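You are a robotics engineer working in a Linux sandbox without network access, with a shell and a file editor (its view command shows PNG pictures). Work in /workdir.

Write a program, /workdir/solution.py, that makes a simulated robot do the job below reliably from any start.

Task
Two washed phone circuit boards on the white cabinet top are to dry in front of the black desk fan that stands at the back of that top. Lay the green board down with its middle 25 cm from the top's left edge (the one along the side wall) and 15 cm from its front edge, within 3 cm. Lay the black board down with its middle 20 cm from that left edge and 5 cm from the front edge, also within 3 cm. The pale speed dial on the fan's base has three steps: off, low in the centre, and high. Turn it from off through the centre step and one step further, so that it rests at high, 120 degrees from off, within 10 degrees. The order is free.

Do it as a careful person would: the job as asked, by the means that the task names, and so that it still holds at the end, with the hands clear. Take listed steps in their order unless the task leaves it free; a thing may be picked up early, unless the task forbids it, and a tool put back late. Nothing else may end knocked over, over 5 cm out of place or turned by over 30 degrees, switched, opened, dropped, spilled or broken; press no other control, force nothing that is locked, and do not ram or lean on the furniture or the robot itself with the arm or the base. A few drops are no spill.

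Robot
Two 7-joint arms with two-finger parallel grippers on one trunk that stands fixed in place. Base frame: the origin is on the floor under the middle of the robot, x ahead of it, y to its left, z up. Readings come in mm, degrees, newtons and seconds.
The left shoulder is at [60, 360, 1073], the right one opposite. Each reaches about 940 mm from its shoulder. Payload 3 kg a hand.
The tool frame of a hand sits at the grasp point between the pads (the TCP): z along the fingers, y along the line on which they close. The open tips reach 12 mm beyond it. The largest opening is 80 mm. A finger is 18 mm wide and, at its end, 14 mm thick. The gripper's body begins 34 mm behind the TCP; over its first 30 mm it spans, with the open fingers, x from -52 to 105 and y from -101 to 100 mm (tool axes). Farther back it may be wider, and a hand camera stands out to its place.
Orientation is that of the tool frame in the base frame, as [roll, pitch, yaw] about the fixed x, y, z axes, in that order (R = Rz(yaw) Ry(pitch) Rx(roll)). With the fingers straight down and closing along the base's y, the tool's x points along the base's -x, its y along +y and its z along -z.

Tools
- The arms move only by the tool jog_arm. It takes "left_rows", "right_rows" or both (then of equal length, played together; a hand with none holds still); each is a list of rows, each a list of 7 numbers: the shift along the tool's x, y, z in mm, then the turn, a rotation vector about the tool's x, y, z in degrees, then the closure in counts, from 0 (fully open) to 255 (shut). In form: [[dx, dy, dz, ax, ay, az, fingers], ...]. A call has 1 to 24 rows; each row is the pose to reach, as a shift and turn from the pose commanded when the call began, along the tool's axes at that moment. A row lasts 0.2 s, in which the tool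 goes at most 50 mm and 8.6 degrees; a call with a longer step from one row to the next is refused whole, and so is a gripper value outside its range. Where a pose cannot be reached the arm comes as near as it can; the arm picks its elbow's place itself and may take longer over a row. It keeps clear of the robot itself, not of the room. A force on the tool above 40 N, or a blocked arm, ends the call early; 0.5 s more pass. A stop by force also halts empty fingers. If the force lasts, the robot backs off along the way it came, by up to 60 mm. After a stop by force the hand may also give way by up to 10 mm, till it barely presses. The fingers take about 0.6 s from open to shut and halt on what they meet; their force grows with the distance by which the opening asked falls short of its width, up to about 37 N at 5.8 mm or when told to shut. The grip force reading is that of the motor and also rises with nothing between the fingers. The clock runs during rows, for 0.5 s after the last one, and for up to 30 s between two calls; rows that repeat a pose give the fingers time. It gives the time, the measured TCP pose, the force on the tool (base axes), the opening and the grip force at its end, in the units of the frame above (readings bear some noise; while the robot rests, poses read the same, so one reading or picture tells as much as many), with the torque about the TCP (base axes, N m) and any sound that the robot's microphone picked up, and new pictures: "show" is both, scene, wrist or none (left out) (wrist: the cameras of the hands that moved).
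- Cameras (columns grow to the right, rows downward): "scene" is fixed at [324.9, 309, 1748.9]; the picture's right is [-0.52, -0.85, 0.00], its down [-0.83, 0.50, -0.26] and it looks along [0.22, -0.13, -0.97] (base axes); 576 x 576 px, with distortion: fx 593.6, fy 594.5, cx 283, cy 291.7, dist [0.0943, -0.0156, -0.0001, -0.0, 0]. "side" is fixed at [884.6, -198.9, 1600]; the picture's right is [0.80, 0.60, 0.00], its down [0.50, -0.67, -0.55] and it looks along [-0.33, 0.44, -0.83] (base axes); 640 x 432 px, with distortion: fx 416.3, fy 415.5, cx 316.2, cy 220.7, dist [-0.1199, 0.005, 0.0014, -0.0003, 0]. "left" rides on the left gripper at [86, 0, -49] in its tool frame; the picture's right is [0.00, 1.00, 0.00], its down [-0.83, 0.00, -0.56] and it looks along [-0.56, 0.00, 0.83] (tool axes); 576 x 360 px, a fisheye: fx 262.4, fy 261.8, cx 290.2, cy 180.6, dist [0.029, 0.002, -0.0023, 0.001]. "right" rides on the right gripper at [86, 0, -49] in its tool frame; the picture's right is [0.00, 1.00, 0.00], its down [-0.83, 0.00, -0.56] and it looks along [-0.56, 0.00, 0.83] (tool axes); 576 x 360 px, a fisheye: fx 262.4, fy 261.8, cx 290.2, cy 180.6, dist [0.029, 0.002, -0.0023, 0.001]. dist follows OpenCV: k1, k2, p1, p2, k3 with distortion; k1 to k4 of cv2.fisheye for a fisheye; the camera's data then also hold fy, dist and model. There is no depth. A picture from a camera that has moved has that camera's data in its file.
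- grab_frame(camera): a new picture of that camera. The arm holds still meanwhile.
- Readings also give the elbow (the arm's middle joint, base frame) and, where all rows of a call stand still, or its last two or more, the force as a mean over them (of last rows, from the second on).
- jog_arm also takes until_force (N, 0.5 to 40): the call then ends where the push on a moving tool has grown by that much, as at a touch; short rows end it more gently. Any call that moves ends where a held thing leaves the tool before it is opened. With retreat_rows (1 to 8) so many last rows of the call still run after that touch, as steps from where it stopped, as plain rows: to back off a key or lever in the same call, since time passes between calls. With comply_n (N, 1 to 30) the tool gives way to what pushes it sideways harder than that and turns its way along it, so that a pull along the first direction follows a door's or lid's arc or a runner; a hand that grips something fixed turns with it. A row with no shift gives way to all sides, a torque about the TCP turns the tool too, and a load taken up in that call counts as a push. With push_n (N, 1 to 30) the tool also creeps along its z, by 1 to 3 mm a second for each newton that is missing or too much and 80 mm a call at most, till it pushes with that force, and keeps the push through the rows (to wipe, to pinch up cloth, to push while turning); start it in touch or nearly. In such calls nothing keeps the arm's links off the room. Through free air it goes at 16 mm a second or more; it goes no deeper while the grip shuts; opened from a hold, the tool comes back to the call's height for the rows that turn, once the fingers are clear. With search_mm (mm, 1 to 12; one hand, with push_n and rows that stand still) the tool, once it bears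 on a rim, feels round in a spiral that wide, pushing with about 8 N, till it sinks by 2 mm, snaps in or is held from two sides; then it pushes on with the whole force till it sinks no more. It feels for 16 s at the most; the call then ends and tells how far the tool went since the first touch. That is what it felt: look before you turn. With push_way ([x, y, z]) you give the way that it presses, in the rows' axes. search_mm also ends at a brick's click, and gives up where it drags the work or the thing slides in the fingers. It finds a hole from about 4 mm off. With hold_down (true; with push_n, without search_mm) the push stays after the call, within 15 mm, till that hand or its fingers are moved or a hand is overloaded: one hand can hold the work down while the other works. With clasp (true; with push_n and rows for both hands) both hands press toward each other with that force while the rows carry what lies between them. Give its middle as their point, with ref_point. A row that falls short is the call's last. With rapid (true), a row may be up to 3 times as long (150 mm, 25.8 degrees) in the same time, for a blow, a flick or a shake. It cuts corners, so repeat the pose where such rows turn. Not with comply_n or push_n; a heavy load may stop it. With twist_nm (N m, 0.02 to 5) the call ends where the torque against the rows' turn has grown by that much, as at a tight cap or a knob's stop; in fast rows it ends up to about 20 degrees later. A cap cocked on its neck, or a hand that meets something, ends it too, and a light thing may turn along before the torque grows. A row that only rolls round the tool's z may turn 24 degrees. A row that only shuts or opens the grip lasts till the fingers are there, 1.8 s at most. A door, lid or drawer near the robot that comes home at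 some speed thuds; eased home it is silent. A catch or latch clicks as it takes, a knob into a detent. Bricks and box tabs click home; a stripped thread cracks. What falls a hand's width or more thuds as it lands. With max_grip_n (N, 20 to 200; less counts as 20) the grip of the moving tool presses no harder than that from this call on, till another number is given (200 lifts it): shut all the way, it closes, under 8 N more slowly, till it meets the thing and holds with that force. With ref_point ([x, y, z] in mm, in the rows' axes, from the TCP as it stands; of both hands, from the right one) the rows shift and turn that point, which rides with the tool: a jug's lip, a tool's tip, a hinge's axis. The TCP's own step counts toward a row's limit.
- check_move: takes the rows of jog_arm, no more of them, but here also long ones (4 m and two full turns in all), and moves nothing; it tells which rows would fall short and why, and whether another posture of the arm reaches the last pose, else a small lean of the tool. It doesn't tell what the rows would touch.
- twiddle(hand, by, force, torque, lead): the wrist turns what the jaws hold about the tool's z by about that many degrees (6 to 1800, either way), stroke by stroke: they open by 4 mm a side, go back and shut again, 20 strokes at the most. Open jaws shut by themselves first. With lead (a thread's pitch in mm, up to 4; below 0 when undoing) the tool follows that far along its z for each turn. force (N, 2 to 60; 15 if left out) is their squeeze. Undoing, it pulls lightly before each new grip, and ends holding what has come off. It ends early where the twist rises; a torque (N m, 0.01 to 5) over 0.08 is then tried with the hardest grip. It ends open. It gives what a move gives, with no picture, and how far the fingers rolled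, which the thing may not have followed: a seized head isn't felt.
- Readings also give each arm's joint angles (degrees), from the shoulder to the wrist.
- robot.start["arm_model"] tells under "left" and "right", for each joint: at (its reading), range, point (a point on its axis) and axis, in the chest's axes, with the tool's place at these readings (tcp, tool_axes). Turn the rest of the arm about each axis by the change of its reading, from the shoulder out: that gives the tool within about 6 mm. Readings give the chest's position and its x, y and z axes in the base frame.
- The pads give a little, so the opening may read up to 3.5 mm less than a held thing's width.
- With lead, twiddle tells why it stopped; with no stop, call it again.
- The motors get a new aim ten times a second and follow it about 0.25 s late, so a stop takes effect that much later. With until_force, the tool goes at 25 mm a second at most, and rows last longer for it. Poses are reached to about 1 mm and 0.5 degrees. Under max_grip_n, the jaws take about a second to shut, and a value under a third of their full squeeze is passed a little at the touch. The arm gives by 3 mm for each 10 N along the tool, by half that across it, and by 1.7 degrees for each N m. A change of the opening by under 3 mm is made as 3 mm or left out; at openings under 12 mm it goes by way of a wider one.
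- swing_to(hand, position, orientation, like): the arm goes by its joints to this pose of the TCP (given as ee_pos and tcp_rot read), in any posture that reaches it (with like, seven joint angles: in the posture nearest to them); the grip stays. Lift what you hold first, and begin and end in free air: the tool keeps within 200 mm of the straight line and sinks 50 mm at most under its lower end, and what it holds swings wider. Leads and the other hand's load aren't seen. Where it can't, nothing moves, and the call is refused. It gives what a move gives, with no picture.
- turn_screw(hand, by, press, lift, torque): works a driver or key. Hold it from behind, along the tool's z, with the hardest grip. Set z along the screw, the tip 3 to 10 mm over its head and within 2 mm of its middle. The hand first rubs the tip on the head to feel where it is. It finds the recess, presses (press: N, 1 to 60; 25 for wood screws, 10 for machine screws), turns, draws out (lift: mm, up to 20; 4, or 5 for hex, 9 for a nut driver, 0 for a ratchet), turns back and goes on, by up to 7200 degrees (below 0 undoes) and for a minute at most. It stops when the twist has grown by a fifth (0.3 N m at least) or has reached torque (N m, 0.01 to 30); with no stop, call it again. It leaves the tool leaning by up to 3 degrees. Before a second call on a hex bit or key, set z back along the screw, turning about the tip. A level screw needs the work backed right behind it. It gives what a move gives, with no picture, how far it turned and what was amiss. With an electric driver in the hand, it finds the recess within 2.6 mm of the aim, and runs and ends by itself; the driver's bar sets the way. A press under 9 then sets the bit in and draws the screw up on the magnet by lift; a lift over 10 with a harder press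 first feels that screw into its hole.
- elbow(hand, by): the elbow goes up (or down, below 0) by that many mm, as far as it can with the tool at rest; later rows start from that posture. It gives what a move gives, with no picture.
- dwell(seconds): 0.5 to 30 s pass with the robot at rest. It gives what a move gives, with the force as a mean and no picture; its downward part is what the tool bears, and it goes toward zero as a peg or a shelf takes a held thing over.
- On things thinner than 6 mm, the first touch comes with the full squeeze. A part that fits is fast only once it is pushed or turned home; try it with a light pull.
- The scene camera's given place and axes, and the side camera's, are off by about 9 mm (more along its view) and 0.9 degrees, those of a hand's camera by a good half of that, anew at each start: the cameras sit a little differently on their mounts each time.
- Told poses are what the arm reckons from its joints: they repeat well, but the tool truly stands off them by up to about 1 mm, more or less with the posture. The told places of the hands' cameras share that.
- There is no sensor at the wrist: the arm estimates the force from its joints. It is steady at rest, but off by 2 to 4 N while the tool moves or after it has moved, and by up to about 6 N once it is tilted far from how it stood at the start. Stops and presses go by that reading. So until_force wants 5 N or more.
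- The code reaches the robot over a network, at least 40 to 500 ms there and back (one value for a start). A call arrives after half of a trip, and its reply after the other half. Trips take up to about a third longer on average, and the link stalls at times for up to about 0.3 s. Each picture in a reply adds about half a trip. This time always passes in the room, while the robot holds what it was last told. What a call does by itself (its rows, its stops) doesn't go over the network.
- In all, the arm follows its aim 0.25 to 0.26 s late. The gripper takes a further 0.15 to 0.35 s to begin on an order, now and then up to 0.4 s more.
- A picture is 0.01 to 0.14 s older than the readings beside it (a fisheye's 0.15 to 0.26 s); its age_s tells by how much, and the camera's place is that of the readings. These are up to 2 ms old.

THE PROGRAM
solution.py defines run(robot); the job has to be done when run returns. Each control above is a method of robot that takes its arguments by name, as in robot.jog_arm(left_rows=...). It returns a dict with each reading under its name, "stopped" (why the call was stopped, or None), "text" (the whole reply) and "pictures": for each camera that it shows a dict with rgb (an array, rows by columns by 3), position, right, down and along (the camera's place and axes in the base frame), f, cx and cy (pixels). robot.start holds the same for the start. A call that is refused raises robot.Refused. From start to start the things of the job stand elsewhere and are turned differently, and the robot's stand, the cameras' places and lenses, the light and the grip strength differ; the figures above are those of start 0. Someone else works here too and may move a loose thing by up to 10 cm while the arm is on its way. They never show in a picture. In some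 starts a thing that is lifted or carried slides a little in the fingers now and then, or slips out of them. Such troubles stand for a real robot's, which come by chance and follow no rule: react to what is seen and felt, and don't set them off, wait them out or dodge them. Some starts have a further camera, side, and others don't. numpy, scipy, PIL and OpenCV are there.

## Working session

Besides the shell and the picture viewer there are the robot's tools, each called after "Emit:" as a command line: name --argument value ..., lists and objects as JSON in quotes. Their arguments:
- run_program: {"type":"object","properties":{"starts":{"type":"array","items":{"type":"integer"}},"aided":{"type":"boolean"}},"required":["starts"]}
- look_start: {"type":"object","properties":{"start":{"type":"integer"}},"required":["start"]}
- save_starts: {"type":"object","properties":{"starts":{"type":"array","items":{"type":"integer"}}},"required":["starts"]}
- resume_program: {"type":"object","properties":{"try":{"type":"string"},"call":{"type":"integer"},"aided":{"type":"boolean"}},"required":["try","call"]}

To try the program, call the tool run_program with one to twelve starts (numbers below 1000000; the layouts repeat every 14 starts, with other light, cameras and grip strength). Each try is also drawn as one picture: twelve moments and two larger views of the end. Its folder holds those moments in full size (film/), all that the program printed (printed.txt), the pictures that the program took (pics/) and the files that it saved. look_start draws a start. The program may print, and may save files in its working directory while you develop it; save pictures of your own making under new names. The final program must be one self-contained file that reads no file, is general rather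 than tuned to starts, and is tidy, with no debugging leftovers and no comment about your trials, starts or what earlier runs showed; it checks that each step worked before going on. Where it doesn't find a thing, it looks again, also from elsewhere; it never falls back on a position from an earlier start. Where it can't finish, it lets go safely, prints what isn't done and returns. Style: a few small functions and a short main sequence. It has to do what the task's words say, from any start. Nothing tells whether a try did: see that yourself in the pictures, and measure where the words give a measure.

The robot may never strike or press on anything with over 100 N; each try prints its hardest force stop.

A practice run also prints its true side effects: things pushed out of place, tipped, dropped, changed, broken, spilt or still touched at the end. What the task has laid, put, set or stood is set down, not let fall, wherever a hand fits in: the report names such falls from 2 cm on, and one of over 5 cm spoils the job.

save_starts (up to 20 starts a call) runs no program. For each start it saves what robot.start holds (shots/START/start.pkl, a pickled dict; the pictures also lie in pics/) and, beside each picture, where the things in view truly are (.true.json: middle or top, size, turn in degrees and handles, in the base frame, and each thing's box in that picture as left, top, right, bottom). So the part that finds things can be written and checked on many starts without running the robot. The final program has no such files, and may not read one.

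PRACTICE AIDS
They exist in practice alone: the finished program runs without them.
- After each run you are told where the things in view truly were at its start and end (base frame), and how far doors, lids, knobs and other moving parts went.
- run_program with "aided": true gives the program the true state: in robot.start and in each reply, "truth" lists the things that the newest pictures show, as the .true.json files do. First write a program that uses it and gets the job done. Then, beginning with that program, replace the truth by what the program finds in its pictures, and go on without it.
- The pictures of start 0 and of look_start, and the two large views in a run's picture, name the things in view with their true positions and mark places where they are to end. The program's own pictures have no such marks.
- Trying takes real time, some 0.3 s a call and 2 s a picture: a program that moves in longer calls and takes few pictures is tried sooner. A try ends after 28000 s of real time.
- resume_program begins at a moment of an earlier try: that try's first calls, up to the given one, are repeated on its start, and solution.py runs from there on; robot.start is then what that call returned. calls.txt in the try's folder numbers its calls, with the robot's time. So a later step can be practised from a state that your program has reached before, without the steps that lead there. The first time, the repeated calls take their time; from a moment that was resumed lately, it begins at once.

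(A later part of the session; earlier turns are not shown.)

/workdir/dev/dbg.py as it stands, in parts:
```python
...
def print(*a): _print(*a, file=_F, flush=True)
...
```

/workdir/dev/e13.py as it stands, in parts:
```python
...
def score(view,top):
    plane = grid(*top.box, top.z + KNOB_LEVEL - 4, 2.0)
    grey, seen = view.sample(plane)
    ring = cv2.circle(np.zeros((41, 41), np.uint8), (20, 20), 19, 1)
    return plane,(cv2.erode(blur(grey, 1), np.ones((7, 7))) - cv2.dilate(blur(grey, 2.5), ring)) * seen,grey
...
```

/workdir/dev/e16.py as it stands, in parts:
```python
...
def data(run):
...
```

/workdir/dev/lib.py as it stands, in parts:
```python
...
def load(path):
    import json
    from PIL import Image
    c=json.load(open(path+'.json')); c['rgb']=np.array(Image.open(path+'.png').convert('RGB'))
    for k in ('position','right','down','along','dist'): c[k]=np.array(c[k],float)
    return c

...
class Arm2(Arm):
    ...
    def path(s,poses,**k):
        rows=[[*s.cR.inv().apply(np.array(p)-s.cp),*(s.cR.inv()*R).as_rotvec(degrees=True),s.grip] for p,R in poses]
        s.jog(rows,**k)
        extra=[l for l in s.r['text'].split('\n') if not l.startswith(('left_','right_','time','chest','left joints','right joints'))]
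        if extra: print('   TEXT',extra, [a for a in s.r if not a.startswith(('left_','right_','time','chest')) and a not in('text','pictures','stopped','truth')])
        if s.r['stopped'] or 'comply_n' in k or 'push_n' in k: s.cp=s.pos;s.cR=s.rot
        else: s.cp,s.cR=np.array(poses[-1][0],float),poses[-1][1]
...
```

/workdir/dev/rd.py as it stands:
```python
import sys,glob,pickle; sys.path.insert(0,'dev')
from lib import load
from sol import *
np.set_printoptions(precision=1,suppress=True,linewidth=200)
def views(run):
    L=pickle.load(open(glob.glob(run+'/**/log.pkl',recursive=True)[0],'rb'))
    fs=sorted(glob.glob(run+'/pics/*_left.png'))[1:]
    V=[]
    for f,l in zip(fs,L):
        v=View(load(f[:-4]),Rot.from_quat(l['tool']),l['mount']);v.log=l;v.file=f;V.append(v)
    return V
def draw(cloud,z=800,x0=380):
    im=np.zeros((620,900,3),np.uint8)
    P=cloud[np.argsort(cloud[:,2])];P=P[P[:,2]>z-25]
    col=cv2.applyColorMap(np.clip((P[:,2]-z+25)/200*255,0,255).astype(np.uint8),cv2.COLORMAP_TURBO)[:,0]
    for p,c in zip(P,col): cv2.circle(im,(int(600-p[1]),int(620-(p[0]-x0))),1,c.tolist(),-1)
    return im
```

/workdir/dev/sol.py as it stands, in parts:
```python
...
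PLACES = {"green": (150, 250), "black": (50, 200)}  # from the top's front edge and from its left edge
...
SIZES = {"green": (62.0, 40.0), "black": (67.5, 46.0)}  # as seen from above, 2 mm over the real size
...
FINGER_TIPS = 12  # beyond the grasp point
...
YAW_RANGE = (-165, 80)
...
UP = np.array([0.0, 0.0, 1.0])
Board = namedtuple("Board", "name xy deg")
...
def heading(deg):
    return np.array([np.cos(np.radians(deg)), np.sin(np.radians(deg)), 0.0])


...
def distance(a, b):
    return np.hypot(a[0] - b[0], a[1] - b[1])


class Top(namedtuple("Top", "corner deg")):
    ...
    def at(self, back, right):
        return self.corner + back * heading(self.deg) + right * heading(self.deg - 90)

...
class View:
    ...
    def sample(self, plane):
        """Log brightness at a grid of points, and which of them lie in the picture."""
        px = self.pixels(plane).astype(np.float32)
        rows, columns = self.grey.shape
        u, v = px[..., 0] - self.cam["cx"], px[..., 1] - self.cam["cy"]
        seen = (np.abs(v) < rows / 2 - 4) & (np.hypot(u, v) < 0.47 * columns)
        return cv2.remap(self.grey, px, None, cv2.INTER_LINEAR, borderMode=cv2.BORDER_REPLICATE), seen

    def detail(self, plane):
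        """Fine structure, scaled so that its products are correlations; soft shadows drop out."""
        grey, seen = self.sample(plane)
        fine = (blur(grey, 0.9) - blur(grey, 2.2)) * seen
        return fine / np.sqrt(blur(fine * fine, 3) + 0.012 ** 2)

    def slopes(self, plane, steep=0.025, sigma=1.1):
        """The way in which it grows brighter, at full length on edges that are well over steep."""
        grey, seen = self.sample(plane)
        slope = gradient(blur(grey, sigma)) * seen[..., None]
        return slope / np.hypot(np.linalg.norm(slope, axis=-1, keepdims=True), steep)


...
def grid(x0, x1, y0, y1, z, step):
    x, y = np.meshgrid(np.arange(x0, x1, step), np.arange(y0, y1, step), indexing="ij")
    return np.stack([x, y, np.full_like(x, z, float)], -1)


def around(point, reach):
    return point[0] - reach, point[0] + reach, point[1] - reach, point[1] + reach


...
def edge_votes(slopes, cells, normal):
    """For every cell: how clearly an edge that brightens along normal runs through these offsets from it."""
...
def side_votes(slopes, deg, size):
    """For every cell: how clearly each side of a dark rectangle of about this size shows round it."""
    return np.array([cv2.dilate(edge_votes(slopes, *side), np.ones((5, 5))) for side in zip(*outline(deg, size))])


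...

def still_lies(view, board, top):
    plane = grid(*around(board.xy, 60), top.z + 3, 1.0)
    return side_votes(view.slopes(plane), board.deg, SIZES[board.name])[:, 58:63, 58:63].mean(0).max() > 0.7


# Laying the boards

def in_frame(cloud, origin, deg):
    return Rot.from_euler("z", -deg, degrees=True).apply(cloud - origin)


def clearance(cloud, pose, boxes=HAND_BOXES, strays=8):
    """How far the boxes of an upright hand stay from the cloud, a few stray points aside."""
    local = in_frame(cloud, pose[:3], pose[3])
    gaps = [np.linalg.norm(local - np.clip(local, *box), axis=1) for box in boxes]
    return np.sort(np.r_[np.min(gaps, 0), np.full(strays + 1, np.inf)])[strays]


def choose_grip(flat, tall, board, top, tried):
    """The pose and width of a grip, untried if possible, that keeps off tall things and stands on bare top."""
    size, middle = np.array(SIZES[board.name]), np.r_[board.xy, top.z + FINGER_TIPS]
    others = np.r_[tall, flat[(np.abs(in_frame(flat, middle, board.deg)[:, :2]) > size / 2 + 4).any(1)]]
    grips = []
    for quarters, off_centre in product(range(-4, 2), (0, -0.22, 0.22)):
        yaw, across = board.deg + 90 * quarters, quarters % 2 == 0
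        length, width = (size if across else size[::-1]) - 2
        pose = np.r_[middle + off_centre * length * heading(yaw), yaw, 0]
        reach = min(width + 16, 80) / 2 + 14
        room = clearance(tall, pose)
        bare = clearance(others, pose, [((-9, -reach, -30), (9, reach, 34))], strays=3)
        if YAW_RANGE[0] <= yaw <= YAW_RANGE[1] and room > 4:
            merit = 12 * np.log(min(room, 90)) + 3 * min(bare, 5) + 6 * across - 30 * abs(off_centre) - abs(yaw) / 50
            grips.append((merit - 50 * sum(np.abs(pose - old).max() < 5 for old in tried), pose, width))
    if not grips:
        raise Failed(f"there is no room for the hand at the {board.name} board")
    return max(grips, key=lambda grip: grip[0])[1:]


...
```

```bash
cat /tmp/e19.log; top -bn1 | head -14
```

```text
top - 23:20:19 up  4:40,  0 users,  load average: 2.00, 1.98, 1.73
Tasks: 85 total, 3 running, 82 sleep, 0 d-sleep, 0 stopped, 0 zombie
%Cpu(s): 97.6 us,  2.4 sy,  0.0 ni,  0.0 id,  0.0 wa,  0.0 hi,  0.0 si,  0.0 st 
MiB Mem :   3984.7 total,   2739.4 free,   1081.0 used,    390.3 buff/cache     
MiB Swap:      0.0 total,      0.0 free,      0.0 used.   2903.7 avail Mem 

  PID USER      PR  NI    VIRT    RES    SHR S  %CPU  %MEM     TIME+ COMMAND
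 4565 agent     20   0  569828 175296  30136 R  97.7   4.3   9:38.46 python3.13
 4566 agent     20   0  579252 184736  30136 R  97.7   4.5   9:39.14 python3.13
    1 root      10 -10   65660  13556   9956 S   4.9   0.3   0:59.57 process_a+
    2 root      20   0       0      0      0 S   0.0   0.0   0:00.00 kthreadd
    3 root      20   0       0      0      0 S   0.0   0.0   0:00.00 pool_work+
    4 root       0 -20       0      0      0 I   0.0   0.0   0:00.00 kworker/R+
    5 root       0 -20       0      0      0 I   0.0   0.0   0:00.00 kworker/R+
```

```bash
cd /workdir && cat /tmp/e19.log; cat > dev/e20.py <<'E'
import sys,pickle; sys.path.insert(0,'dev')
from e15 import *
C=pickle.load(open('/tmp/hov.pkl','rb'))
def old(v,b,top):
    plane = grid(*around(b.xy, 60), top.z + 3, 1.0)
    return side_votes(v.slopes(plane), b.deg, SIZES[b.name])[:, 58:63, 58:63].mean(0).max()
if __name__=='__main__':
    for k,c in enumerate(C):
        b,n=c['board'],c['next']; s=old(c['view'],b,c['top'])
        if s<0.85: print(k,c['run'][5:],c['i'],b.name,b.xy.round(),'score %.2f'%s,'next',None if n is None else (n.xy.round(),round(distance(n.xy,b.xy)),round((n.deg-b.deg+90)%180-90)))
    print(len(C))
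E
python3 dev/e20.py
```

```text
123
done
0 007_start0 12 black [497. 121.] score -0.12 next (array([522.,  78.]), 50, -2)
6 010_start0 22 green [611. 250.] score 0.09 next (array([552., 230.]), 63, 3)
9 011_start1 12 black [498. 118.] score 0.04 next (array([530.,  61.]), 66, 2)
10 011_start1 17 black [530.  61.] score 0.85 next (array([494., 330.]), 272, 26)
16 011_start4 17 black [580. 207.] score 0.01 next (array([567., 137.]), 71, 0)
18 011_start4 27 black [548. 308.] score 0.84 next (array([547., 335.]), 27, 9)
20 011_start5 12 black [555. 140.] score 0.15 next (array([582., 197.]), 64, 2)
26 012_start4 17 black [562. 266.] score 0.19 next (array([616., 284.]), 56, -1)
30 012_start6 17 green [663. 131.] score 0.82 next (array([597., 282.]), 165, -34)
32 012_start7 17 green [650. 171.] score 0.74 next (array([599., 278.]), 118, -42)
33 012_start8 12 black [551. 133.] score 0.12 next (array([539., 212.]), 80, -2)
37 014_start10 12 black [554. 129.] score 0.09 next (array([577., 199.]), 73, 1)
41 014_start11 17 green [620. 120.] score 0.85 next (array([596., 283.]), 165, -44)
43 014_start12 17 green [660. 153.] score 0.81 next (array([595., 285.]), 147, 28)
44 014_start13 12 black [494. 149.] score 0.23 next (array([534.,  85.]), 75, -2)
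57 016_start9 17 green [607.  75.] score 0.16 next (array([624., 134.]), 61, 0)
59 017_start20 12 black [540. 102.] score 0.08 next (array([567.,  58.]), 51, -2)
61 017_start20 22 green [663. 131.] score 0.85 next (array([596., 281.]), 165, -32)
63 017_start21 17 green [649. 173.] score 0.74 next (array([599., 285.]), 122, -30)
64 017_start22 12 black [550. 131.] score 0.11 next (array([604., 161.]), 61, 0)
67 017_start23 12 black [503. 112.] score -0.03 next (array([513.,  49.]), 65, 1)
70 017_start24 12 black [555. 128.] score 0.10 next (array([603., 199.]), 86, -2)
78 018_start27 17 black [494. 185.] score 0.14 next (array([524., 127.]), 64, 2)
79 018_start27 22 black [524. 127.] score 0.83 next (array([498., 335.]), 209, 4)
83 018_start29 12 black [499. 119.] score 0.23 next (array([529.,  36.]), 88, 1)
84 018_start29 17 green [657. 143.] score 0.83 next (array([595., 284.]), 154, -42)
86 018_start30 12 black [552. 103.] score 0.20 next (array([514., 171.]), 78, -1)
87 018_start30 17 black [514. 171.] score 0.77 next (array([500., 333.]), 162, -62)
92 018_start32 17 green [691. 102.] score 0.82 next (array([675., 196.]), 96, 21)
94 018_start33 12 black [554. 140.] score 0.22 next (array([557., 225.]), 85, -3)
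99 019_start34 17 green [662. 130.] score 0.57 next (array([662., 130.]), 1, 1)
100 019_start34 22 green [662. 130.] score 0.68 next (array([662., 130.]), 0, 0)
101 019_start34 27 green [662. 130.] score 0.56 next (array([662., 130.]), 0, -1)
102 019_start34 32 green [662. 130.] score 0.61 next (array([662., 131.]), 1, 0)
103 019_start34 37 green [662. 131.] score 0.62 next (array([662., 130.]), 1, 2)
104 019_start34 42 green [662. 130.] score 0.54 next (array([662., 130.]), 0, -4)
105 019_start34 47 green [662. 130.] score 0.67 next (array([662., 131.]), 1, 2)
106 019_start34 52 green [662. 131.] score 0.72 next (array([598., 284.]), 166, -33)
113 019_start37 12 black [503. 113.] score 0.02 next (array([544.,  29.]), 94, 0)
123
```

```bash
cd /workdir && cat > dev/e21.py <<'E'
import sys,pickle; sys.path.insert(0,'dev')
from e20 import *
cv2.setNumThreads(2)
def fine(v,b,top,step=0.5,steep=0.025,tol=3):
    plane=grid(*around(b.xy,50),top.z+3,step); h=int(50/step); t=int(tol/step)
    return side_votes(v.slopes(plane,steep=steep),b.deg,(np.array(SIZES[b.name])-1)/step)[:,h-t:h+t+1,h-t:h+t+1].mean(0).max()
def tex(v,s,b,top,step=1.5,R=27,tol=3):
    plane=grid(*around(b.xy,R+tol*step),top.z+3,step)
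    return cv2.matchTemplate(v.detail(plane),s.detail(plane)[tol:-tol,tol:-tol],cv2.TM_CCORR_NORMED).max()
rng=np.random.default_rng(0)
moved=np.array([old(c['view'],c['board'],c['top'])<0.4 for c in C])
import copy
def shifted(v,d):
    w=copy.copy(v); w.eye=v.eye+np.r_[d,0]; return w
F={'old':lambda v,c:old(v,c['board'],c['top']),
   'fine':lambda v,c:fine(v,c['board'],c['top']),
   'fine.7':lambda v,c:fine(v,c['board'],c['top'],0.7),
   'tex1.5':lambda v,c:tex(v,c['survey'][0],c['board'],c['top']),
   'tex2':lambda v,c:tex(v,c['survey'][0],c['board'],c['top'],2.0,30,2),
   'texmax':lambda v,c:max(tex(v,s,c['board'],c['top']) for s in c['survey'])}
D=[[ (rng.uniform(lo,hi)*heading(rng.uniform(0,360))[:2]) for c in C] for lo,hi in((8,20),(20,60))]
for name,f in F.items():
    s=np.array([f(c['view'],c) for c in C])
    n=[np.array([f(shifted(c['view'],d),c) for c,d,m in zip(C,DD,moved) if not m]) for DD in D]
    q=lambda a,p:np.percentile(a,p).round(2).tolist()
    print(name,'still',q(s[~moved],[0,5,50]),'moved',q(s[moved],[50,100]),'8-20',q(n[0],[50,95,100]),'20-60',q(n[1],[50,95,100]))
E
python3 dev/e21.py
```

```text
old still [0.54, 0.67, 0.95] moved [0.11, 0.23] 8-20 [0.45, 0.71, 0.81] 20-60 [0.28, 0.47, 0.6]
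fine still [0.52, 0.63, 0.94] moved [0.12, 0.18] 8-20 [0.42, 0.64, 0.81] 20-60 [0.24, 0.41, 0.5]
fine.7 still [0.59, 0.68, 0.95] moved [0.13, 0.21] 8-20 [0.45, 0.69, 0.85] 20-60 [0.26, 0.44, 0.54]
tex1.5 still [0.16, 0.19, 0.65] moved [0.13, 0.27] 8-20 [0.19, 0.43, 0.65] 20-60 [0.13, 0.33, 0.4]
tex2 still [0.15, 0.27, 0.7] moved [0.12, 0.22] 8-20 [0.16, 0.47, 0.68] 20-60 [0.13, 0.35, 0.44]
texmax still [0.2, 0.22, 0.69] moved [0.14, 0.27] 8-20 [0.2, 0.45, 0.67] 20-60 [0.15, 0.34, 0.41]
```

```bash
cd /workdir && cat > dev/e22.py <<'E'
import sys,pickle,copy; sys.path.insert(0,'dev')
from e20 import *
rng=np.random.default_rng(0)
moved=np.array([old(c['view'],c['board'],c['top'])<0.4 for c in C])
def shifted(v,d):
    w=copy.copy(v); w.eye=v.eye+np.r_[d,0]; return w
def uns(v,b,top,how,steep=0.025,step=1.0):
    plane=grid(*around(b.xy,60),top.z+3,step); sl=v.slopes(plane,steep=steep); h=int(60/step); t=int(round(2/step))
    sz=np.array(SIZES[b.name])/step
    a=np.maximum(side_votes(sl,b.deg,sz),side_votes(-sl,b.deg,sz))[:,h-t:h+t+1,h-t:h+t+1]
    return (a.mean(0) if how=='mean' else a.min(0)).max()
F={'old':lambda v,c:old(v,c['board'],c['top'])}
for how in('mean','min'):
  for steep in(0.025,0.06):
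    F[f'uns {how} {steep}']=lambda v,c,how=how,steep=steep:uns(v,c['board'],c['top'],how,steep)
D=[[ (rng.uniform(lo,hi)*heading(rng.uniform(0,360))[:2]) for c in C] for lo,hi in((8,20),(20,60))]
for name,f in F.items():
    s=np.array([f(c['view'],c) for c in C])
    n=[np.array([f(shifted(c['view'],d),c) for c,d,m in zip(C,DD,moved) if not m]) for DD in D]
    q=lambda a,p:np.percentile(a,p).round(2).tolist()
    print(name,'still',q(s[~moved],[0,5,50]),'moved',q(s[moved],[50,100]),'8-20',q(n[0],[50,95,100]),'20-60',q(n[1],[50,95,100]))
E
python3 dev/e22.py
```

```text
old still [0.54, 0.67, 0.95] moved [0.11, 0.23] 8-20 [0.45, 0.71, 0.81] 20-60 [0.28, 0.47, 0.6]
uns mean 0.025 still [0.77, 0.81, 0.96] moved [0.31, 0.49] 8-20 [0.6, 0.83, 0.91] 20-60 [0.41, 0.58, 0.64]
uns mean 0.06 still [0.65, 0.71, 0.88] moved [0.17, 0.39] 8-20 [0.51, 0.72, 0.85] 20-60 [0.32, 0.48, 0.52]
uns min 0.025 still [0.26, 0.39, 0.9] moved [0.17, 0.23] 8-20 [0.35, 0.69, 0.85] 20-60 [0.19, 0.41, 0.48]
uns min 0.06 still [0.19, 0.31, 0.77] moved [0.08, 0.12] 8-20 [0.25, 0.57, 0.72] 20-60 [0.1, 0.28, 0.39]
```

```bash
cd /workdir && cat > dev/e23.py <<'E'
import sys,pickle; sys.path.insert(0,'dev')
from e20 import *
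ims=[]
for c in C:
    if any(s in c['run'] for s in('start35','start37','018_start27','018_start32','018_start33')):
        b,n,v=c['board'],c['next'],c['view']
        off=(v.tcp[:2]-b.xy)@heading(v.yaw)[:2]
        print(c['run'][5:],c['i'],b.name,b.xy.round(),'deg',b.deg,'yaw',round(v.yaw),'across' if abs((v.yaw-b.deg+90)%180-90)<20 else 'lengthwise','off',round(off),'-> next',None if n is None else n.xy.round())
        if 'start35' in c['run']: ims.append(cv2.imread(v.file)[:,110:470])
while len(ims)%3: ims.append(ims[0]*0)
cv2.imwrite('dev/o.png',np.vstack([np.hstack(ims[i:i+3]) for i in range(0,len(ims),3)]))
E
python3 dev/e23.py; cat dev/e17.py; cat dev/e16.py
```

```text
018_start27 12 black [495. 151.] deg 9.0 yaw 9 across off 1 -> next [494. 185.]
018_start27 17 black [494. 185.] deg 8.5 yaw 8 across off 0 -> next [524. 127.]
018_start27 22 black [524. 127.] deg 11.0 yaw 11 across off 1 -> next [498. 335.]
018_start27 27 green [652. 116.] deg 171.5 yaw -99 lengthwise off -9 -> next [598. 284.]
018_start32 12 black [598. 131.] deg 33.5 yaw 33 across off 0 -> next [546. 331.]
018_start32 17 green [691. 102.] deg 173.0 yaw -7 across off -14 -> next [675. 196.]
018_start32 22 green [675. 196.] deg 14.0 yaw 14 across off 1 -> next [644. 280.]
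018_start33 12 black [554. 140.] deg 136.0 yaw -44 across off 0 -> next [557. 225.]
018_start33 17 black [557. 225.] deg 133.0 yaw -47 across off 0 -> next [495. 332.]
018_start33 22 green [659. 161.] deg 122.0 yaw -58 across off -13 -> next [646. 189.]
018_start33 27 green [646. 189.] deg 122.5 yaw -57 across off 1 -> next [596. 281.]
019_start35 12 black [544. 134.] deg 175.5 yaw -5 across off 1 -> next [533. 175.]
019_start35 17 black [533. 175.] deg 176.5 yaw -3 across off 0 -> next [515. 252.]
019_start35 22 black [515. 252.] deg 14.0 yaw 14 across off 0 -> next [496. 330.]
019_start35 27 green [648. 172.] deg 86.0 yaw -4 lengthwise off 1 -> next [596. 280.]
019_start37 12 black [503. 113.] deg 35.5 yaw 35 across off 0 -> next [544.  29.]
019_start37 17 black [544.  29.] deg 36.0 yaw -54 lengthwise off 0 -> next [496. 333.]
019_start37 22 green [608.  77.] deg 114.5 yaw -65 across off 0 -> next [601. 179.]
019_start37 27 green [601. 179.] deg 142.0 yaw -38 across off 1 -> next [596. 282.]
import sys; sys.path.insert(0,'dev')
from e16 import *
def grow(cloud,top,n,r,k):
    up=cloud[:,2]>top.z+25; flat,tall=cloud[~up],cloud[up]
    flat=flat[flat[:,2]>top.z-15]; rest=flat
    for _ in range(n):
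        j=KDTree(tall[:,:2]).query(rest[:,:2],k=[k])[0][:,0]<r
        tall,rest=np.r_[tall,rest[j]+60*UP],rest[~j]
    return flat,tall
runs=sorted(glob.glob('runs/01[678]_start*'))
for par in ((0,0,1),(5,12,3),(4,20,5),(3,28,8)):
    gaps=[];rooms=[];fails=0;ims=[]
    for run in runs:
        dx,top,S=data(run); pool=deque(maxlen=3)
        for i,(c,B) in enumerate(S):
            flat,t=grow(c,top,*par); pool.append(t); tall=np.concatenate(pool)
            if not i: continue
            a=np.radians(np.arange(45,136,15)); rim=np.c_[545+dx+43*np.cos(a),-95+43*np.sin(a)]
            gaps.append(KDTree(tall[:,:2]).query(rim)[0].max())
            for b in B.values():
                if distance(b.xy,top.at(*PLACES[b.name]))<15: continue
                try: p,w=choose_grip(flat,tall,b,top,[]); r=choose_route(tall,b,p,top.at(*PLACES[b.name])); rooms.append((clearance(tall,p),clearance(tall,r[-1])))
                except Failed: fails+=1; continue
                if run.endswith('29') and b.name=='black' and b.xy[1]<60: print('   29:',p.round(),round(rooms[-1][0]))
    print(par,'near-rim gap pct 50/75/90/100',np.percentile(gaps,[50,75,90,100]).round(),'rooms 0/10/50',np.percentile(rooms,[0,10,50],axis=0).T.round().tolist(),'no grip',fails,'of',fails+len(rooms),flush=True)
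import sys,os; sys.path.insert(0,'dev')
from e15 import *
from multiprocessing import Pool
cv2.setNumThreads(1)
DX={3:100,4:50,8:50}
def data(run):
    f=f'/tmp/cl_{run[5:]}.pkl'
    if not os.path.exists(f):
        V=pics(run); dx=DX.get(int(run.split('start')[1])%14,0)
        m,z=calibrate(V[4:8]+V[:4],around((580+dx,130),200),798)
        for v in V: v.correct(m)
        top=find_corner(V[:4],z-3)
        idx=[i for i in range(len(V)-3) if all(abs(V[i+k].tcp[2]-1200)<3 for k in range(4)) and abs(V[i+1].tcp[1]-V[i].tcp[1]-60)<3][:-2]
        pickle.dump((dx,top,[(stereo(V[i:i+4]),find_boards(V[i:i+4],top) if i else {}) for i in idx]),open(f,'wb'))
    return pickle.load(open(f,'rb'))
if __name__=='__main__':
    with Pool(2) as p: p.map(data,sorted(glob.glob('runs/01[678]_start*')),1)
```

View /workdir/dev/o.png

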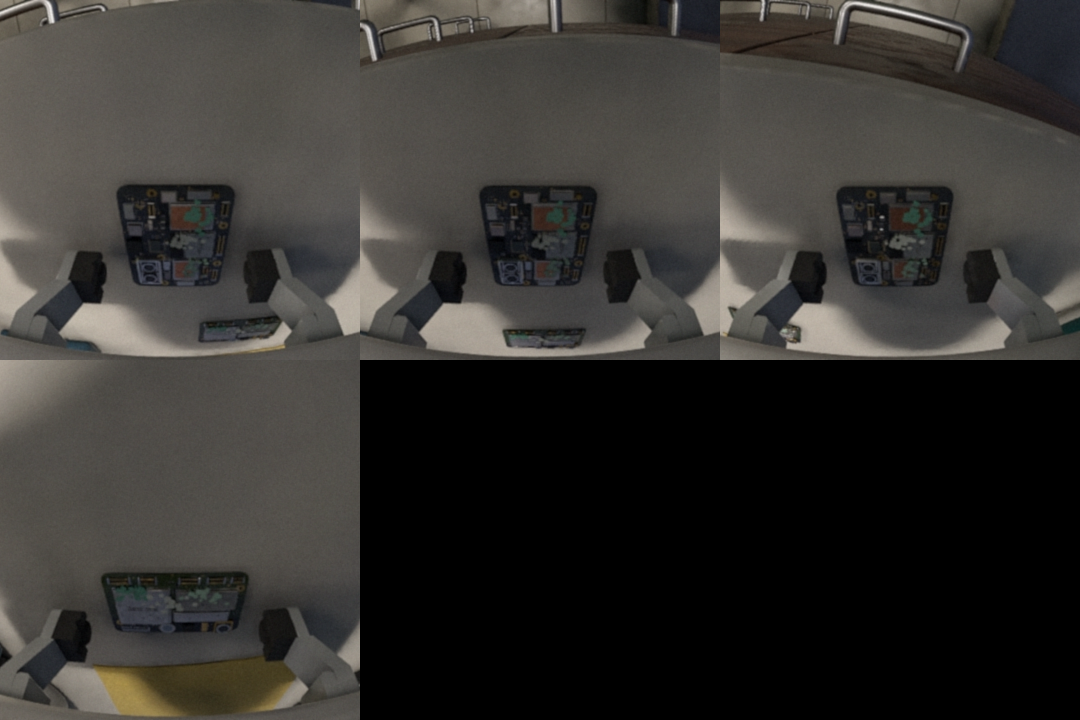

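```bash
cd /workdir; cat > dev/e24.py <<'E'
import sys; sys.path.insert(0,'dev')
from e16 import *
def grow(tall,others,n,r,k):
    if not n: return tall
    base=tall
    for _ in range(n):
        j=KDTree(base[:,:2]).query(others[:,:2],k=[k])[0][:,0]<r
        base,others=np.r_[base,others[j]+60*UP],others[~j]
    return base
def choose(flat,tall,board,top,par,w):
    size, middle = np.array(SIZES[board.name]), np.r_[board.xy, top.z + FINGER_TIPS]
    oth=flat[(np.abs(in_frame(flat, middle, board.deg)[:, :2]) > size / 2 + 4).any(1)]
    others=np.r_[tall,oth]; maybe=grow(tall,oth[oth[:,2]>top.z-15],*par)
    grips=[]
    for quarters, off_centre in product(range(-4, 2), (0, -0.22, 0.22)):
        yaw, across = board.deg + 90 * quarters, quarters % 2 == 0
        if not YAW_RANGE[0] <= yaw <= YAW_RANGE[1]: continue
        length, width = (size if across else size[::-1]) - 2
        pose = np.r_[middle + off_centre * length * heading(yaw), yaw, 0]
        reach = min(width + 16, 80) / 2 + 14
        room = clearance(tall, pose)
        if room>4:
            bare = clearance(others, pose, [((-9, -reach, -30), (9, reach, 34))], strays=3)
            r2=clearance(maybe,pose) if par[0] else room
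            grips.append((12*np.log(min((1-w)*room+w*r2,90)+1e-3)+3*min(bare,5)+6*across-30*abs(off_centre)-abs(yaw)/50,pose))
    return max(grips,key=lambda g:g[0])[1] if grips else None
def near(c,top): return c[(c[:,0]<top.corner[0]+400)&(c[:,1]>-200)&(c[:,1]<330)]
runs=sorted(glob.glob('runs/01[678]_start*'))
rng=np.random.default_rng(1); cases=[]
for run in runs:
    dx,top,S=data(run)
    if len(S)<2: continue
    cl=[c for c,_ in S[:3]]; tall=near(np.concatenate([c[c[:,2]>top.z+25] for c in cl]),top)
    c,B=S[min(2,len(S)-1)]; flat=near(c[c[:,2]<=top.z+25],top)
    if 'black' in B: flat=flat[np.hypot(*(flat[:,:2]-B['black'].xy).T)>48]
    a=np.radians(np.arange(0,360,5)); beaker=np.array([[545+dx+43*np.cos(t),-95+43*np.sin(t),z] for t in a for z in(850,880,906)])
    for _ in range(8): cases.append((flat,tall,Board('black',np.array([rng.uniform(505,575)+dx,rng.uniform(25,60)]),rng.uniform(0,180)),top,beaker))
def ev(arg):
    par,w=arg; out=[]
    for flat,tall,b,top,beaker in cases:
        p=choose(flat,tall,b,top,par,w)
        out.append((np.nan,np.nan) if p is None else (clearance(beaker,p,strays=0),clearance(tall,p)))
    o=np.array(out); print(arg,'n',len(o),'none',np.isnan(o[:,0]).sum(),'touch beaker',(o[:,0]<1).sum(),'<5mm',(o[:,0]<5).sum(),'room pct',np.nanpercentile(o[:,1],[0,10,50]).round(),flush=True)
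with Pool(2) as p: p.map(ev,[((0,0,1),0),((5,12,3),.8),((4,20,5),.8),((3,28,8),.8),((1,60,8),.8),((1,90,8),.8)],1)
E
timeout 560 python3 dev/e24.py
```

```text
((0, 0, 1), 0) n 144 none 3 touch beaker 71 <5mm 86 room pct [ 6. 18. 34.]
((5, 12, 3), 0.8) n 144 none 3 touch beaker 66 <5mm 80 room pct [ 6. 18. 34.]
((4, 20, 5), 0.8) n 144 none 3 touch beaker 55 <5mm 68 room pct [ 6. 17. 33.]
((1, 60, 8), 0.8) n 144 none 3 touch beaker 39 <5mm 51 room pct [ 6. 15. 33.]
((3, 28, 8), 0.8) n 144 none 3 touch beaker 53 <5mm 66 room pct [ 6. 17. 33.]
((1, 90, 8), 0.8) n 144 none 3 touch beaker 48 <5mm 60 room pct [ 6. 14. 33.]
```

```bash
cd /workdir && cat > dev/e25.py <<'E'
import sys,pickle; sys.path.insert(0,'dev')
from e20 import *
rows=[]
for key in('018_start29','019_start37','019_start35','017_start23'):
    c=[c for c in C if key in c['run']][1]; row=[]
    for v in c['survey'][:2]+c['survey'][3:]:
        plane=grid(455,655,-195,25,906,2.0)
        g,_=v.sample(plane); d=v.detail(plane)
        for im in((g-g.min())/(g.max()-g.min())*255,128+60*d):
            im=cv2.resize(np.clip(im,0,255).astype(np.uint8)[::-1,::-1],None,fx=2,fy=2,interpolation=cv2.INTER_CUBIC)
            im=cv2.cvtColor(im,cv2.COLOR_GRAY2BGR)
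            for a in range(0,360,45): cv2.circle(im,(int(120+43*np.cos(np.radians(a))),int(110+43*np.sin(np.radians(a)))),1,(0,0,255),-1)
            row.append(im)
    rows.append(np.hstack(row))
cv2.imwrite('dev/o.png',np.vstack(rows))
E
python3 dev/e25.py
```

```text
(no output)
```

View /workdir/dev/o.png

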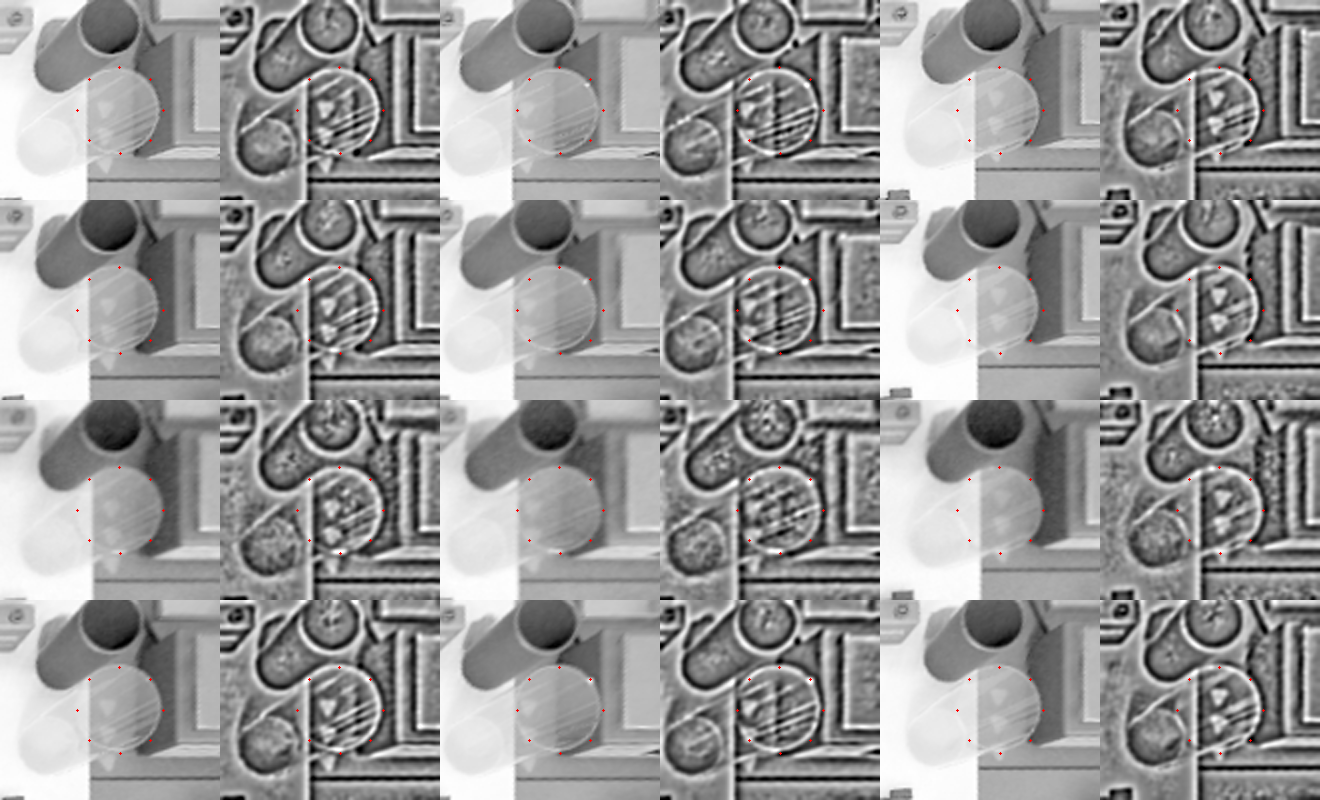

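```bash
cd /workdir && cat > dev/e26.py <<'E'
import sys,time; sys.path.insert(0,'dev')
src=open('dev/e24.py').read().split('def ev(arg)')[0]; exec(src)
def whole_rims(tall,share=0.45,tol=4):
    """Tall points plus circles."""
    rng=np.random.default_rng(0); tree=KDTree(tall); out=[tall]
    ring=np.array([heading(a) for a in range(0,360,10)])
    pts=np.unique(np.round(tall/8),axis=0)*8
    return None
def rims(tall,top,share,step=3.0,radii=range(30,64,3),band=16):
    out=[tall]; x0,x1,y0,y1=top.box; ring=np.array([heading(a) for a in range(0,360,8)])
    plane=grid(x0,x1,y0,y1,0,step)
    for z in top.z+np.arange(40,160,band/2):
        sl=tall[np.abs(tall[:,2]-z)<band/2,:2]
        if len(sl)<20: continue
        occ=(KDTree(sl).query(plane[...,:2],distance_upper_bound=4)[0]<4).astype(np.float32)
        for r in radii:
            def cov(r):
                k=np.zeros((51,51),np.float32); cv2.circle(k,(25,25),int(round(r/step)),1); return cv2.filter2D(occ,-1,k/k.sum(),borderType=cv2.BORDER_CONSTANT)
            s=cov(r)-cov(r+9)
            for c in plane[(s>share)&(s==cv2.dilate(s,np.ones((9,9))))]: out.append(c+r*ring+z*UP)
    return np.concatenate(out)
def choose2(flat,tall,board,top,score):
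    size, middle = np.array(SIZES[board.name]), np.r_[board.xy, top.z + FINGER_TIPS]
    others=np.r_[tall,flat[(np.abs(in_frame(flat, middle, board.deg)[:, :2]) > size / 2 + 4).any(1)]]
    grips=[]
    for quarters, off_centre in product(range(-4, 2), (0, -0.22, 0.22)):
        yaw, across = board.deg + 90 * quarters, quarters % 2 == 0
        if not YAW_RANGE[0] <= yaw <= YAW_RANGE[1]: continue
        length, width = (size if across else size[::-1]) - 2
        pose = np.r_[middle + off_centre * length * heading(yaw), yaw, 0]
        reach = min(width + 16, 80) / 2 + 14
        room = clearance(tall, pose)
        if room>4:
            bare = clearance(others, pose, [((-9, -reach, -30), (9, reach, 34))], strays=3)
            grips.append((score(pose,room)+3*min(bare,5)+6*across-30*abs(off_centre)-abs(yaw)/50,pose))
    return max(grips,key=lambda g:g[0])[1] if grips else None
def ev(arg):
    out=[]; last=None; t=0
    for flat,tall,b,top,beaker in cases:
        if last is not tall:
            last=tall; t0=time.time()
            maybe=np.r_[tall,np.repeat(beaker,9,0)] if arg=='true' else rims(tall,top,arg); t=time.time()-t0
        p=choose2(flat,tall,b,top,lambda pose,room:12*np.log(min(0.03*room+clearance(maybe,pose,strays=2),90)))
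        out.append((np.nan,np.nan) if p is None else (clearance(beaker,p,strays=0),clearance(tall,p)))
    o=np.array(out); print(arg,'n',len(o),'none',np.isnan(o[:,0]).sum(),'touch beaker',(o[:,0]<1).sum(),'<5mm',(o[:,0]<5).sum(),'room pct',np.nanpercentile(o[:,1],[0,10,50]).round(),'t',round(t,1),flush=True)
with Pool(2) as p: p.map(ev,['true',0.5,0.4,0.3],1)
E
timeout 560 python3 dev/e26.py
```

```text
true n 144 none 3 touch beaker 10 <5mm 14 room pct [ 5.  8. 29.] t 0.0
0.5 n 144 none 3 touch beaker 25 <5mm 35 room pct [ 5. 11. 32.] t 1.1
0.4 n 144 none 3 touch beaker 19 <5mm 23 room pct [ 5.  9. 33.] t 1.1
0.3 n 144 none 3 touch beaker 45 <5mm 51 room pct [ 6. 17. 37.] t 1.1
```

```bash
cd /workdir; cat > dev/e27.py <<'E'
import sys,time; sys.path.insert(0,'dev')
exec(open('dev/e26.py').read().split('def ev(arg)')[0])
def whole_rims(tall, top, least, step=3.0):
    ring, radii = np.array([heading(deg) for deg in range(0, 360, 8)]), np.arange(30, 72, step)
    rims = [np.empty((0,3))]
    for z in top.z + np.arange(40, 160, 8):
        plane, layer = grid(*top.box, z, step), KDTree(tall[np.abs(tall[:, 2] - z) < 8, :2])
        filled = np.float32(layer.query(plane[..., :2], distance_upper_bound=4)[0] < 4)[..., None]
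        shares = [edge_votes(filled, radius / step * ring[:, :2], np.ones(1)) for radius in radii]
        for radius, on, outside in zip(radii, shares, shares[3:]):
            rims += [middle + radius * ring for middle in plane[on - outside > least]]
    return np.concatenate(rims)
real=[]
for run in runs:
    dx,top,S=data(run); pool=deque(maxlen=3)
    for i,(c,B) in enumerate(S):
        pool.append(c[c[:,2]>top.z+25]); tall=np.concatenate(pool)
        for b in B.values():
            if i and distance(b.xy,top.at(*PLACES[b.name]))>15: real.append((c[c[:,2]<=top.z+25],tall,b,top))
def ev(least):
    R={}
    for cs in cases+real:
        if id(cs[1]) not in R: R[id(cs[1])]=whole_rims(cs[1],cs[3],least)
    for pen in (15,25):
        sc=lambda tall:(lambda pose,room:12*np.log(min(room,90))-pen*(clearance(R[id(tall)],pose)<4))
        out=[]
        for flat,tall,b,top,beaker in cases:
            p=choose2(flat,tall,b,top,sc(tall))
            out.append((np.nan,np.nan) if p is None else (clearance(beaker,p,strays=0),clearance(tall,p)))
        ch=[]
        for flat,tall,b,top in real:
            p,q=choose2(flat,tall,b,top,sc(tall)),choose_grip(flat,tall,b,top,[])[0]
            if np.abs(p-q).max()>1: ch.append((b.xy.round().astype(int).tolist(),round(clearance(tall,q)),round(clearance(tall,p))))
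        o=np.array(out); print(least,pen,'touch',(o[:,0]<1).sum(),'<5mm',(o[:,0]<5).sum(),'room pct',np.nanpercentile(o[:,1],[0,10,50]).round(),'n rims',int(np.median([len(r) for r in R.values()])),'real changed',len(ch),'of',len(real),ch[:8],flush=True)
with Pool(2) as p: p.map(ev,[0.55,0.5,0.45,0.4],1)
E
timeout 570 python3 dev/e27.py
```

```text
Traceback (most recent call last):
  File "/workdir/dev/e27.py", line 2, in <module>
    exec(open('dev/e26.py').read().split('def ev(arg)')[0])
    ~~~~^^^^^^^^^^^^^^^^^^^^^^^^^^^^^^^^^^^^^^^^^^^^^^^^^^^
  File "<string>", line 2
    src=open('dev/e24.py').read().split('
                                        ^
SyntaxError: unterminated string literal (detected at line 2)
```

```bash
cd /workdir && sed -i "2s/.*/exec(open('dev\/e26.py').read().rsplit('def ev(arg)',1)[0])/" dev/e27.py && timeout 570 python3 dev/e27.py
```

```text
0.55 15 touch 64 <5mm 79 room pct [ 6. 17. 34.] n rims 5107 real changed 2 of 75 [([529, 36], 44, 49), ([529, 37], 47, 49)]
0.5 15 touch 55 <5mm 70 room pct [ 6. 15. 34.] n rims 7672 real changed 2 of 75 [([529, 36], 44, 30), ([529, 37], 47, 30)]
0.55 25 touch 63 <5mm 78 room pct [ 6. 17. 34.] n rims 5107 real changed 2 of 75 [([529, 36], 44, 49), ([529, 37], 47, 49)]
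0.5 25 touch 49 <5mm 64 room pct [ 5. 12. 34.] n rims 7672 real changed 2 of 75 [([529, 36], 44, 30), ([529, 37], 47, 30)]
0.45 15 touch 38 <5mm 51 room pct [ 5. 15. 34.] n rims 11700 real changed 3 of 75 [([513, 49], 40, 56), ([529, 36], 44, 30), ([529, 37], 47, 30)]
0.4 15 touch 34 <5mm 48 room pct [ 5. 13. 33.] n rims 19462 real changed 3 of 75 [([513, 49], 40, 56), ([529, 36], 44, 30), ([529, 37], 47, 30)]
0.45 25 touch 29 <5mm 42 room pct [ 5. 11. 34.] n rims 11700 real changed 3 of 75 [([513, 49], 40, 56), ([529, 36], 44, 30), ([529, 37], 47, 30)]
0.4 25 touch 20 <5mm 34 room pct [ 5.  9. 33.] n rims 19462 real changed 3 of 75 [([513, 49], 40, 56), ([529, 36], 44, 30), ([529, 37], 47, 30)]
```

```bash
cd /workdir && python3 - <<'E'
s=open('dev/sol.py').read()
old='''def still_lies(view, board, top):
    plane = grid(*around(board.xy, 60), top.z + 3, 1.0)
    return side_votes(view.slopes(plane), board.deg, SIZES[board.name])[:, 58:63, 58:63].mean(0).max() > 0.7
'''
new='''def still_lies(view, board, top):
    """Whether a board's sides show in their places; in the hand's shadow they may be darker or brighter."""
    slopes = view.slopes(grid(*around(board.xy, 60), top.z + 3, 1.0))
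    votes = np.maximum(*[side_votes(sign * slopes, board.deg, SIZES[board.name]) for sign in (1, -1)])
    return votes[:, 58:63, 58:63].mean(0).max() > 0.65
'''
assert old in s; s=s.replace(old,new)
old='''def choose_grip(flat, tall, board, top, tried):'''
new='''def whole_rims(tall, top, step=3.0):
    """The circles that complete arcs in the cloud, as only a part of a clear vessel's rim shows."""
    ring, radii = np.array([heading(deg) for deg in range(0, 360, 8)]), np.arange(30, 72, step)
    rims = []
    for z in top.z + np.arange(40, 160, 8):
        plane, layer = grid(*top.box, z, step), KDTree(tall[np.abs(tall[:, 2] - z) < 8, :2])
        filled = np.float32(layer.query(plane[..., :2], distance_upper_bound=4)[0] < 4)[..., None]
        shares = [edge_votes(filled, radius / step * ring[:, :2], np.ones(1)) for radius in radii]
        for radius, on, outside in zip(radii, shares, shares[3:]):
            rims += [middle + radius * ring for middle in plane[on - outside > 0.4]]
    return np.concatenate([tall, *rims])


def choose_grip(flat, tall, board, top, tried):'''
assert old in s; s=s.replace(old,new)
old='''    grips = []
    for quarters'''
new='''    maybe_tall, grips = whole_rims(tall, top), []
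    for quarters'''
assert old in s; s=s.replace(old,new)
old='''            merit = 12 * np.log(min(room, 90)) + 3 * min(bare, 5) + 6 * across - 30 * abs(off_centre) - abs(yaw) / 50
            grips.append((merit - 50 * sum(np.abs(pose - old).max() < 5 for old in tried), pose, width))
'''
new='''            safety = 12 * np.log(min(room, 90)) + 3 * min(clearance(maybe_tall, pose), 8) + 3 * min(bare, 5)
            ease = 6 * across - 30 * abs(off_centre) - abs(yaw) / 50
            grips.append((safety + ease - 50 * sum(np.abs(pose - old).max() < 5 for old in tried), pose, width))
'''
assert old in s; s=s.replace(old,new)
open('dev/sol.py','w').write(s)
E
cat > dev/e28.py <<'E'
import sys,time; sys.path.insert(0,'dev')
exec(open('dev/e24.py').read().split('def ev(arg)')[0])
import sol,sol_v2
_w=sol.whole_rims; R={}
def cached(tall,top):
    if id(tall) not in R: R[id(tall)]=_w(tall,top)
    return R[id(tall)]
sol.whole_rims=cached
def job(which):
    if which==0:
        o=[]
        for flat,tall,b,top,beaker in cases:
            try: p=sol.choose_grip(flat,tall,b,top,[])[0]; o.append((clearance(beaker,p,strays=0),clearance(tall,p)))
            except sol.Failed: pass
        o=np.array(o); print('hard set',len(o),'touch',(o[:,0]<1).sum(),'<5',(o[:,0]<5).sum(),'room',np.percentile(o[:,1],[0,10,50]).round())
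        print('empty cloud',_w(np.empty((0,3)),top).shape)
    else:
        ch=[];n=0;keep=[]
        for run in runs:
            dx,top,S=data(run); pool=deque(maxlen=3)
            for i,(c,B) in enumerate(S):
                pool.append(c[c[:,2]>top.z+25]); tall=np.concatenate(pool); keep.append(tall); flat=c[c[:,2]<=top.z+25]
                for b in B.values():
                    if i and distance(b.xy,top.at(*PLACES[b.name]))>15:
                        n+=1; p,q=sol.choose_grip(flat,tall,b,top,[])[0],sol_v2.choose_grip(flat,tall,b,top,[])[0]
                        if np.abs(p-q).max()>1: ch.append((b.xy.round().tolist(),round(clearance(tall,q)),round(clearance(tall,p))))
        print('real',n,'changed',ch)
        C=pickle.load(open('/tmp/hov.pkl','rb'))
        print('judged moved:',[(k,round(distance(c['board'].xy,c['next'].xy))) for k,c in enumerate(C) if not still_lies(c['view'],c['board'],c['top'])])
with Pool(2) as p: p.map(job,[0,1],1)
E
timeout 570 python3 dev/e28.py; awk 'length>120' dev/sol.py | wc -l
```

```text
hard set 141 touch 22 <5 35 room [ 6. 11. 35.]
empty cloud (0, 3)
real 75 changed [([513.0, 49.0], 40, 56), ([529.0, 36.0], 44, 30), ([529.0, 37.0], 47, 30)]
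judged moved: [(0, 50), (6, 63), (9, 66), (16, 71), (20, 64), (26, 56), (33, 80), (37, 73), (44, 75), (57, 61), (59, 51), (64, 61), (67, 65), (70, 86), (78, 64), (83, 88), (86, 78), (94, 85), (113, 94)]
0
```

```bash
cd /workdir && cp dev/sol.py dev/sol_v3.py && cp dev/sol.py solution.py && python3 -c "import ast;ast.parse(open('solution.py').read())"
```

```text
(no output)
```

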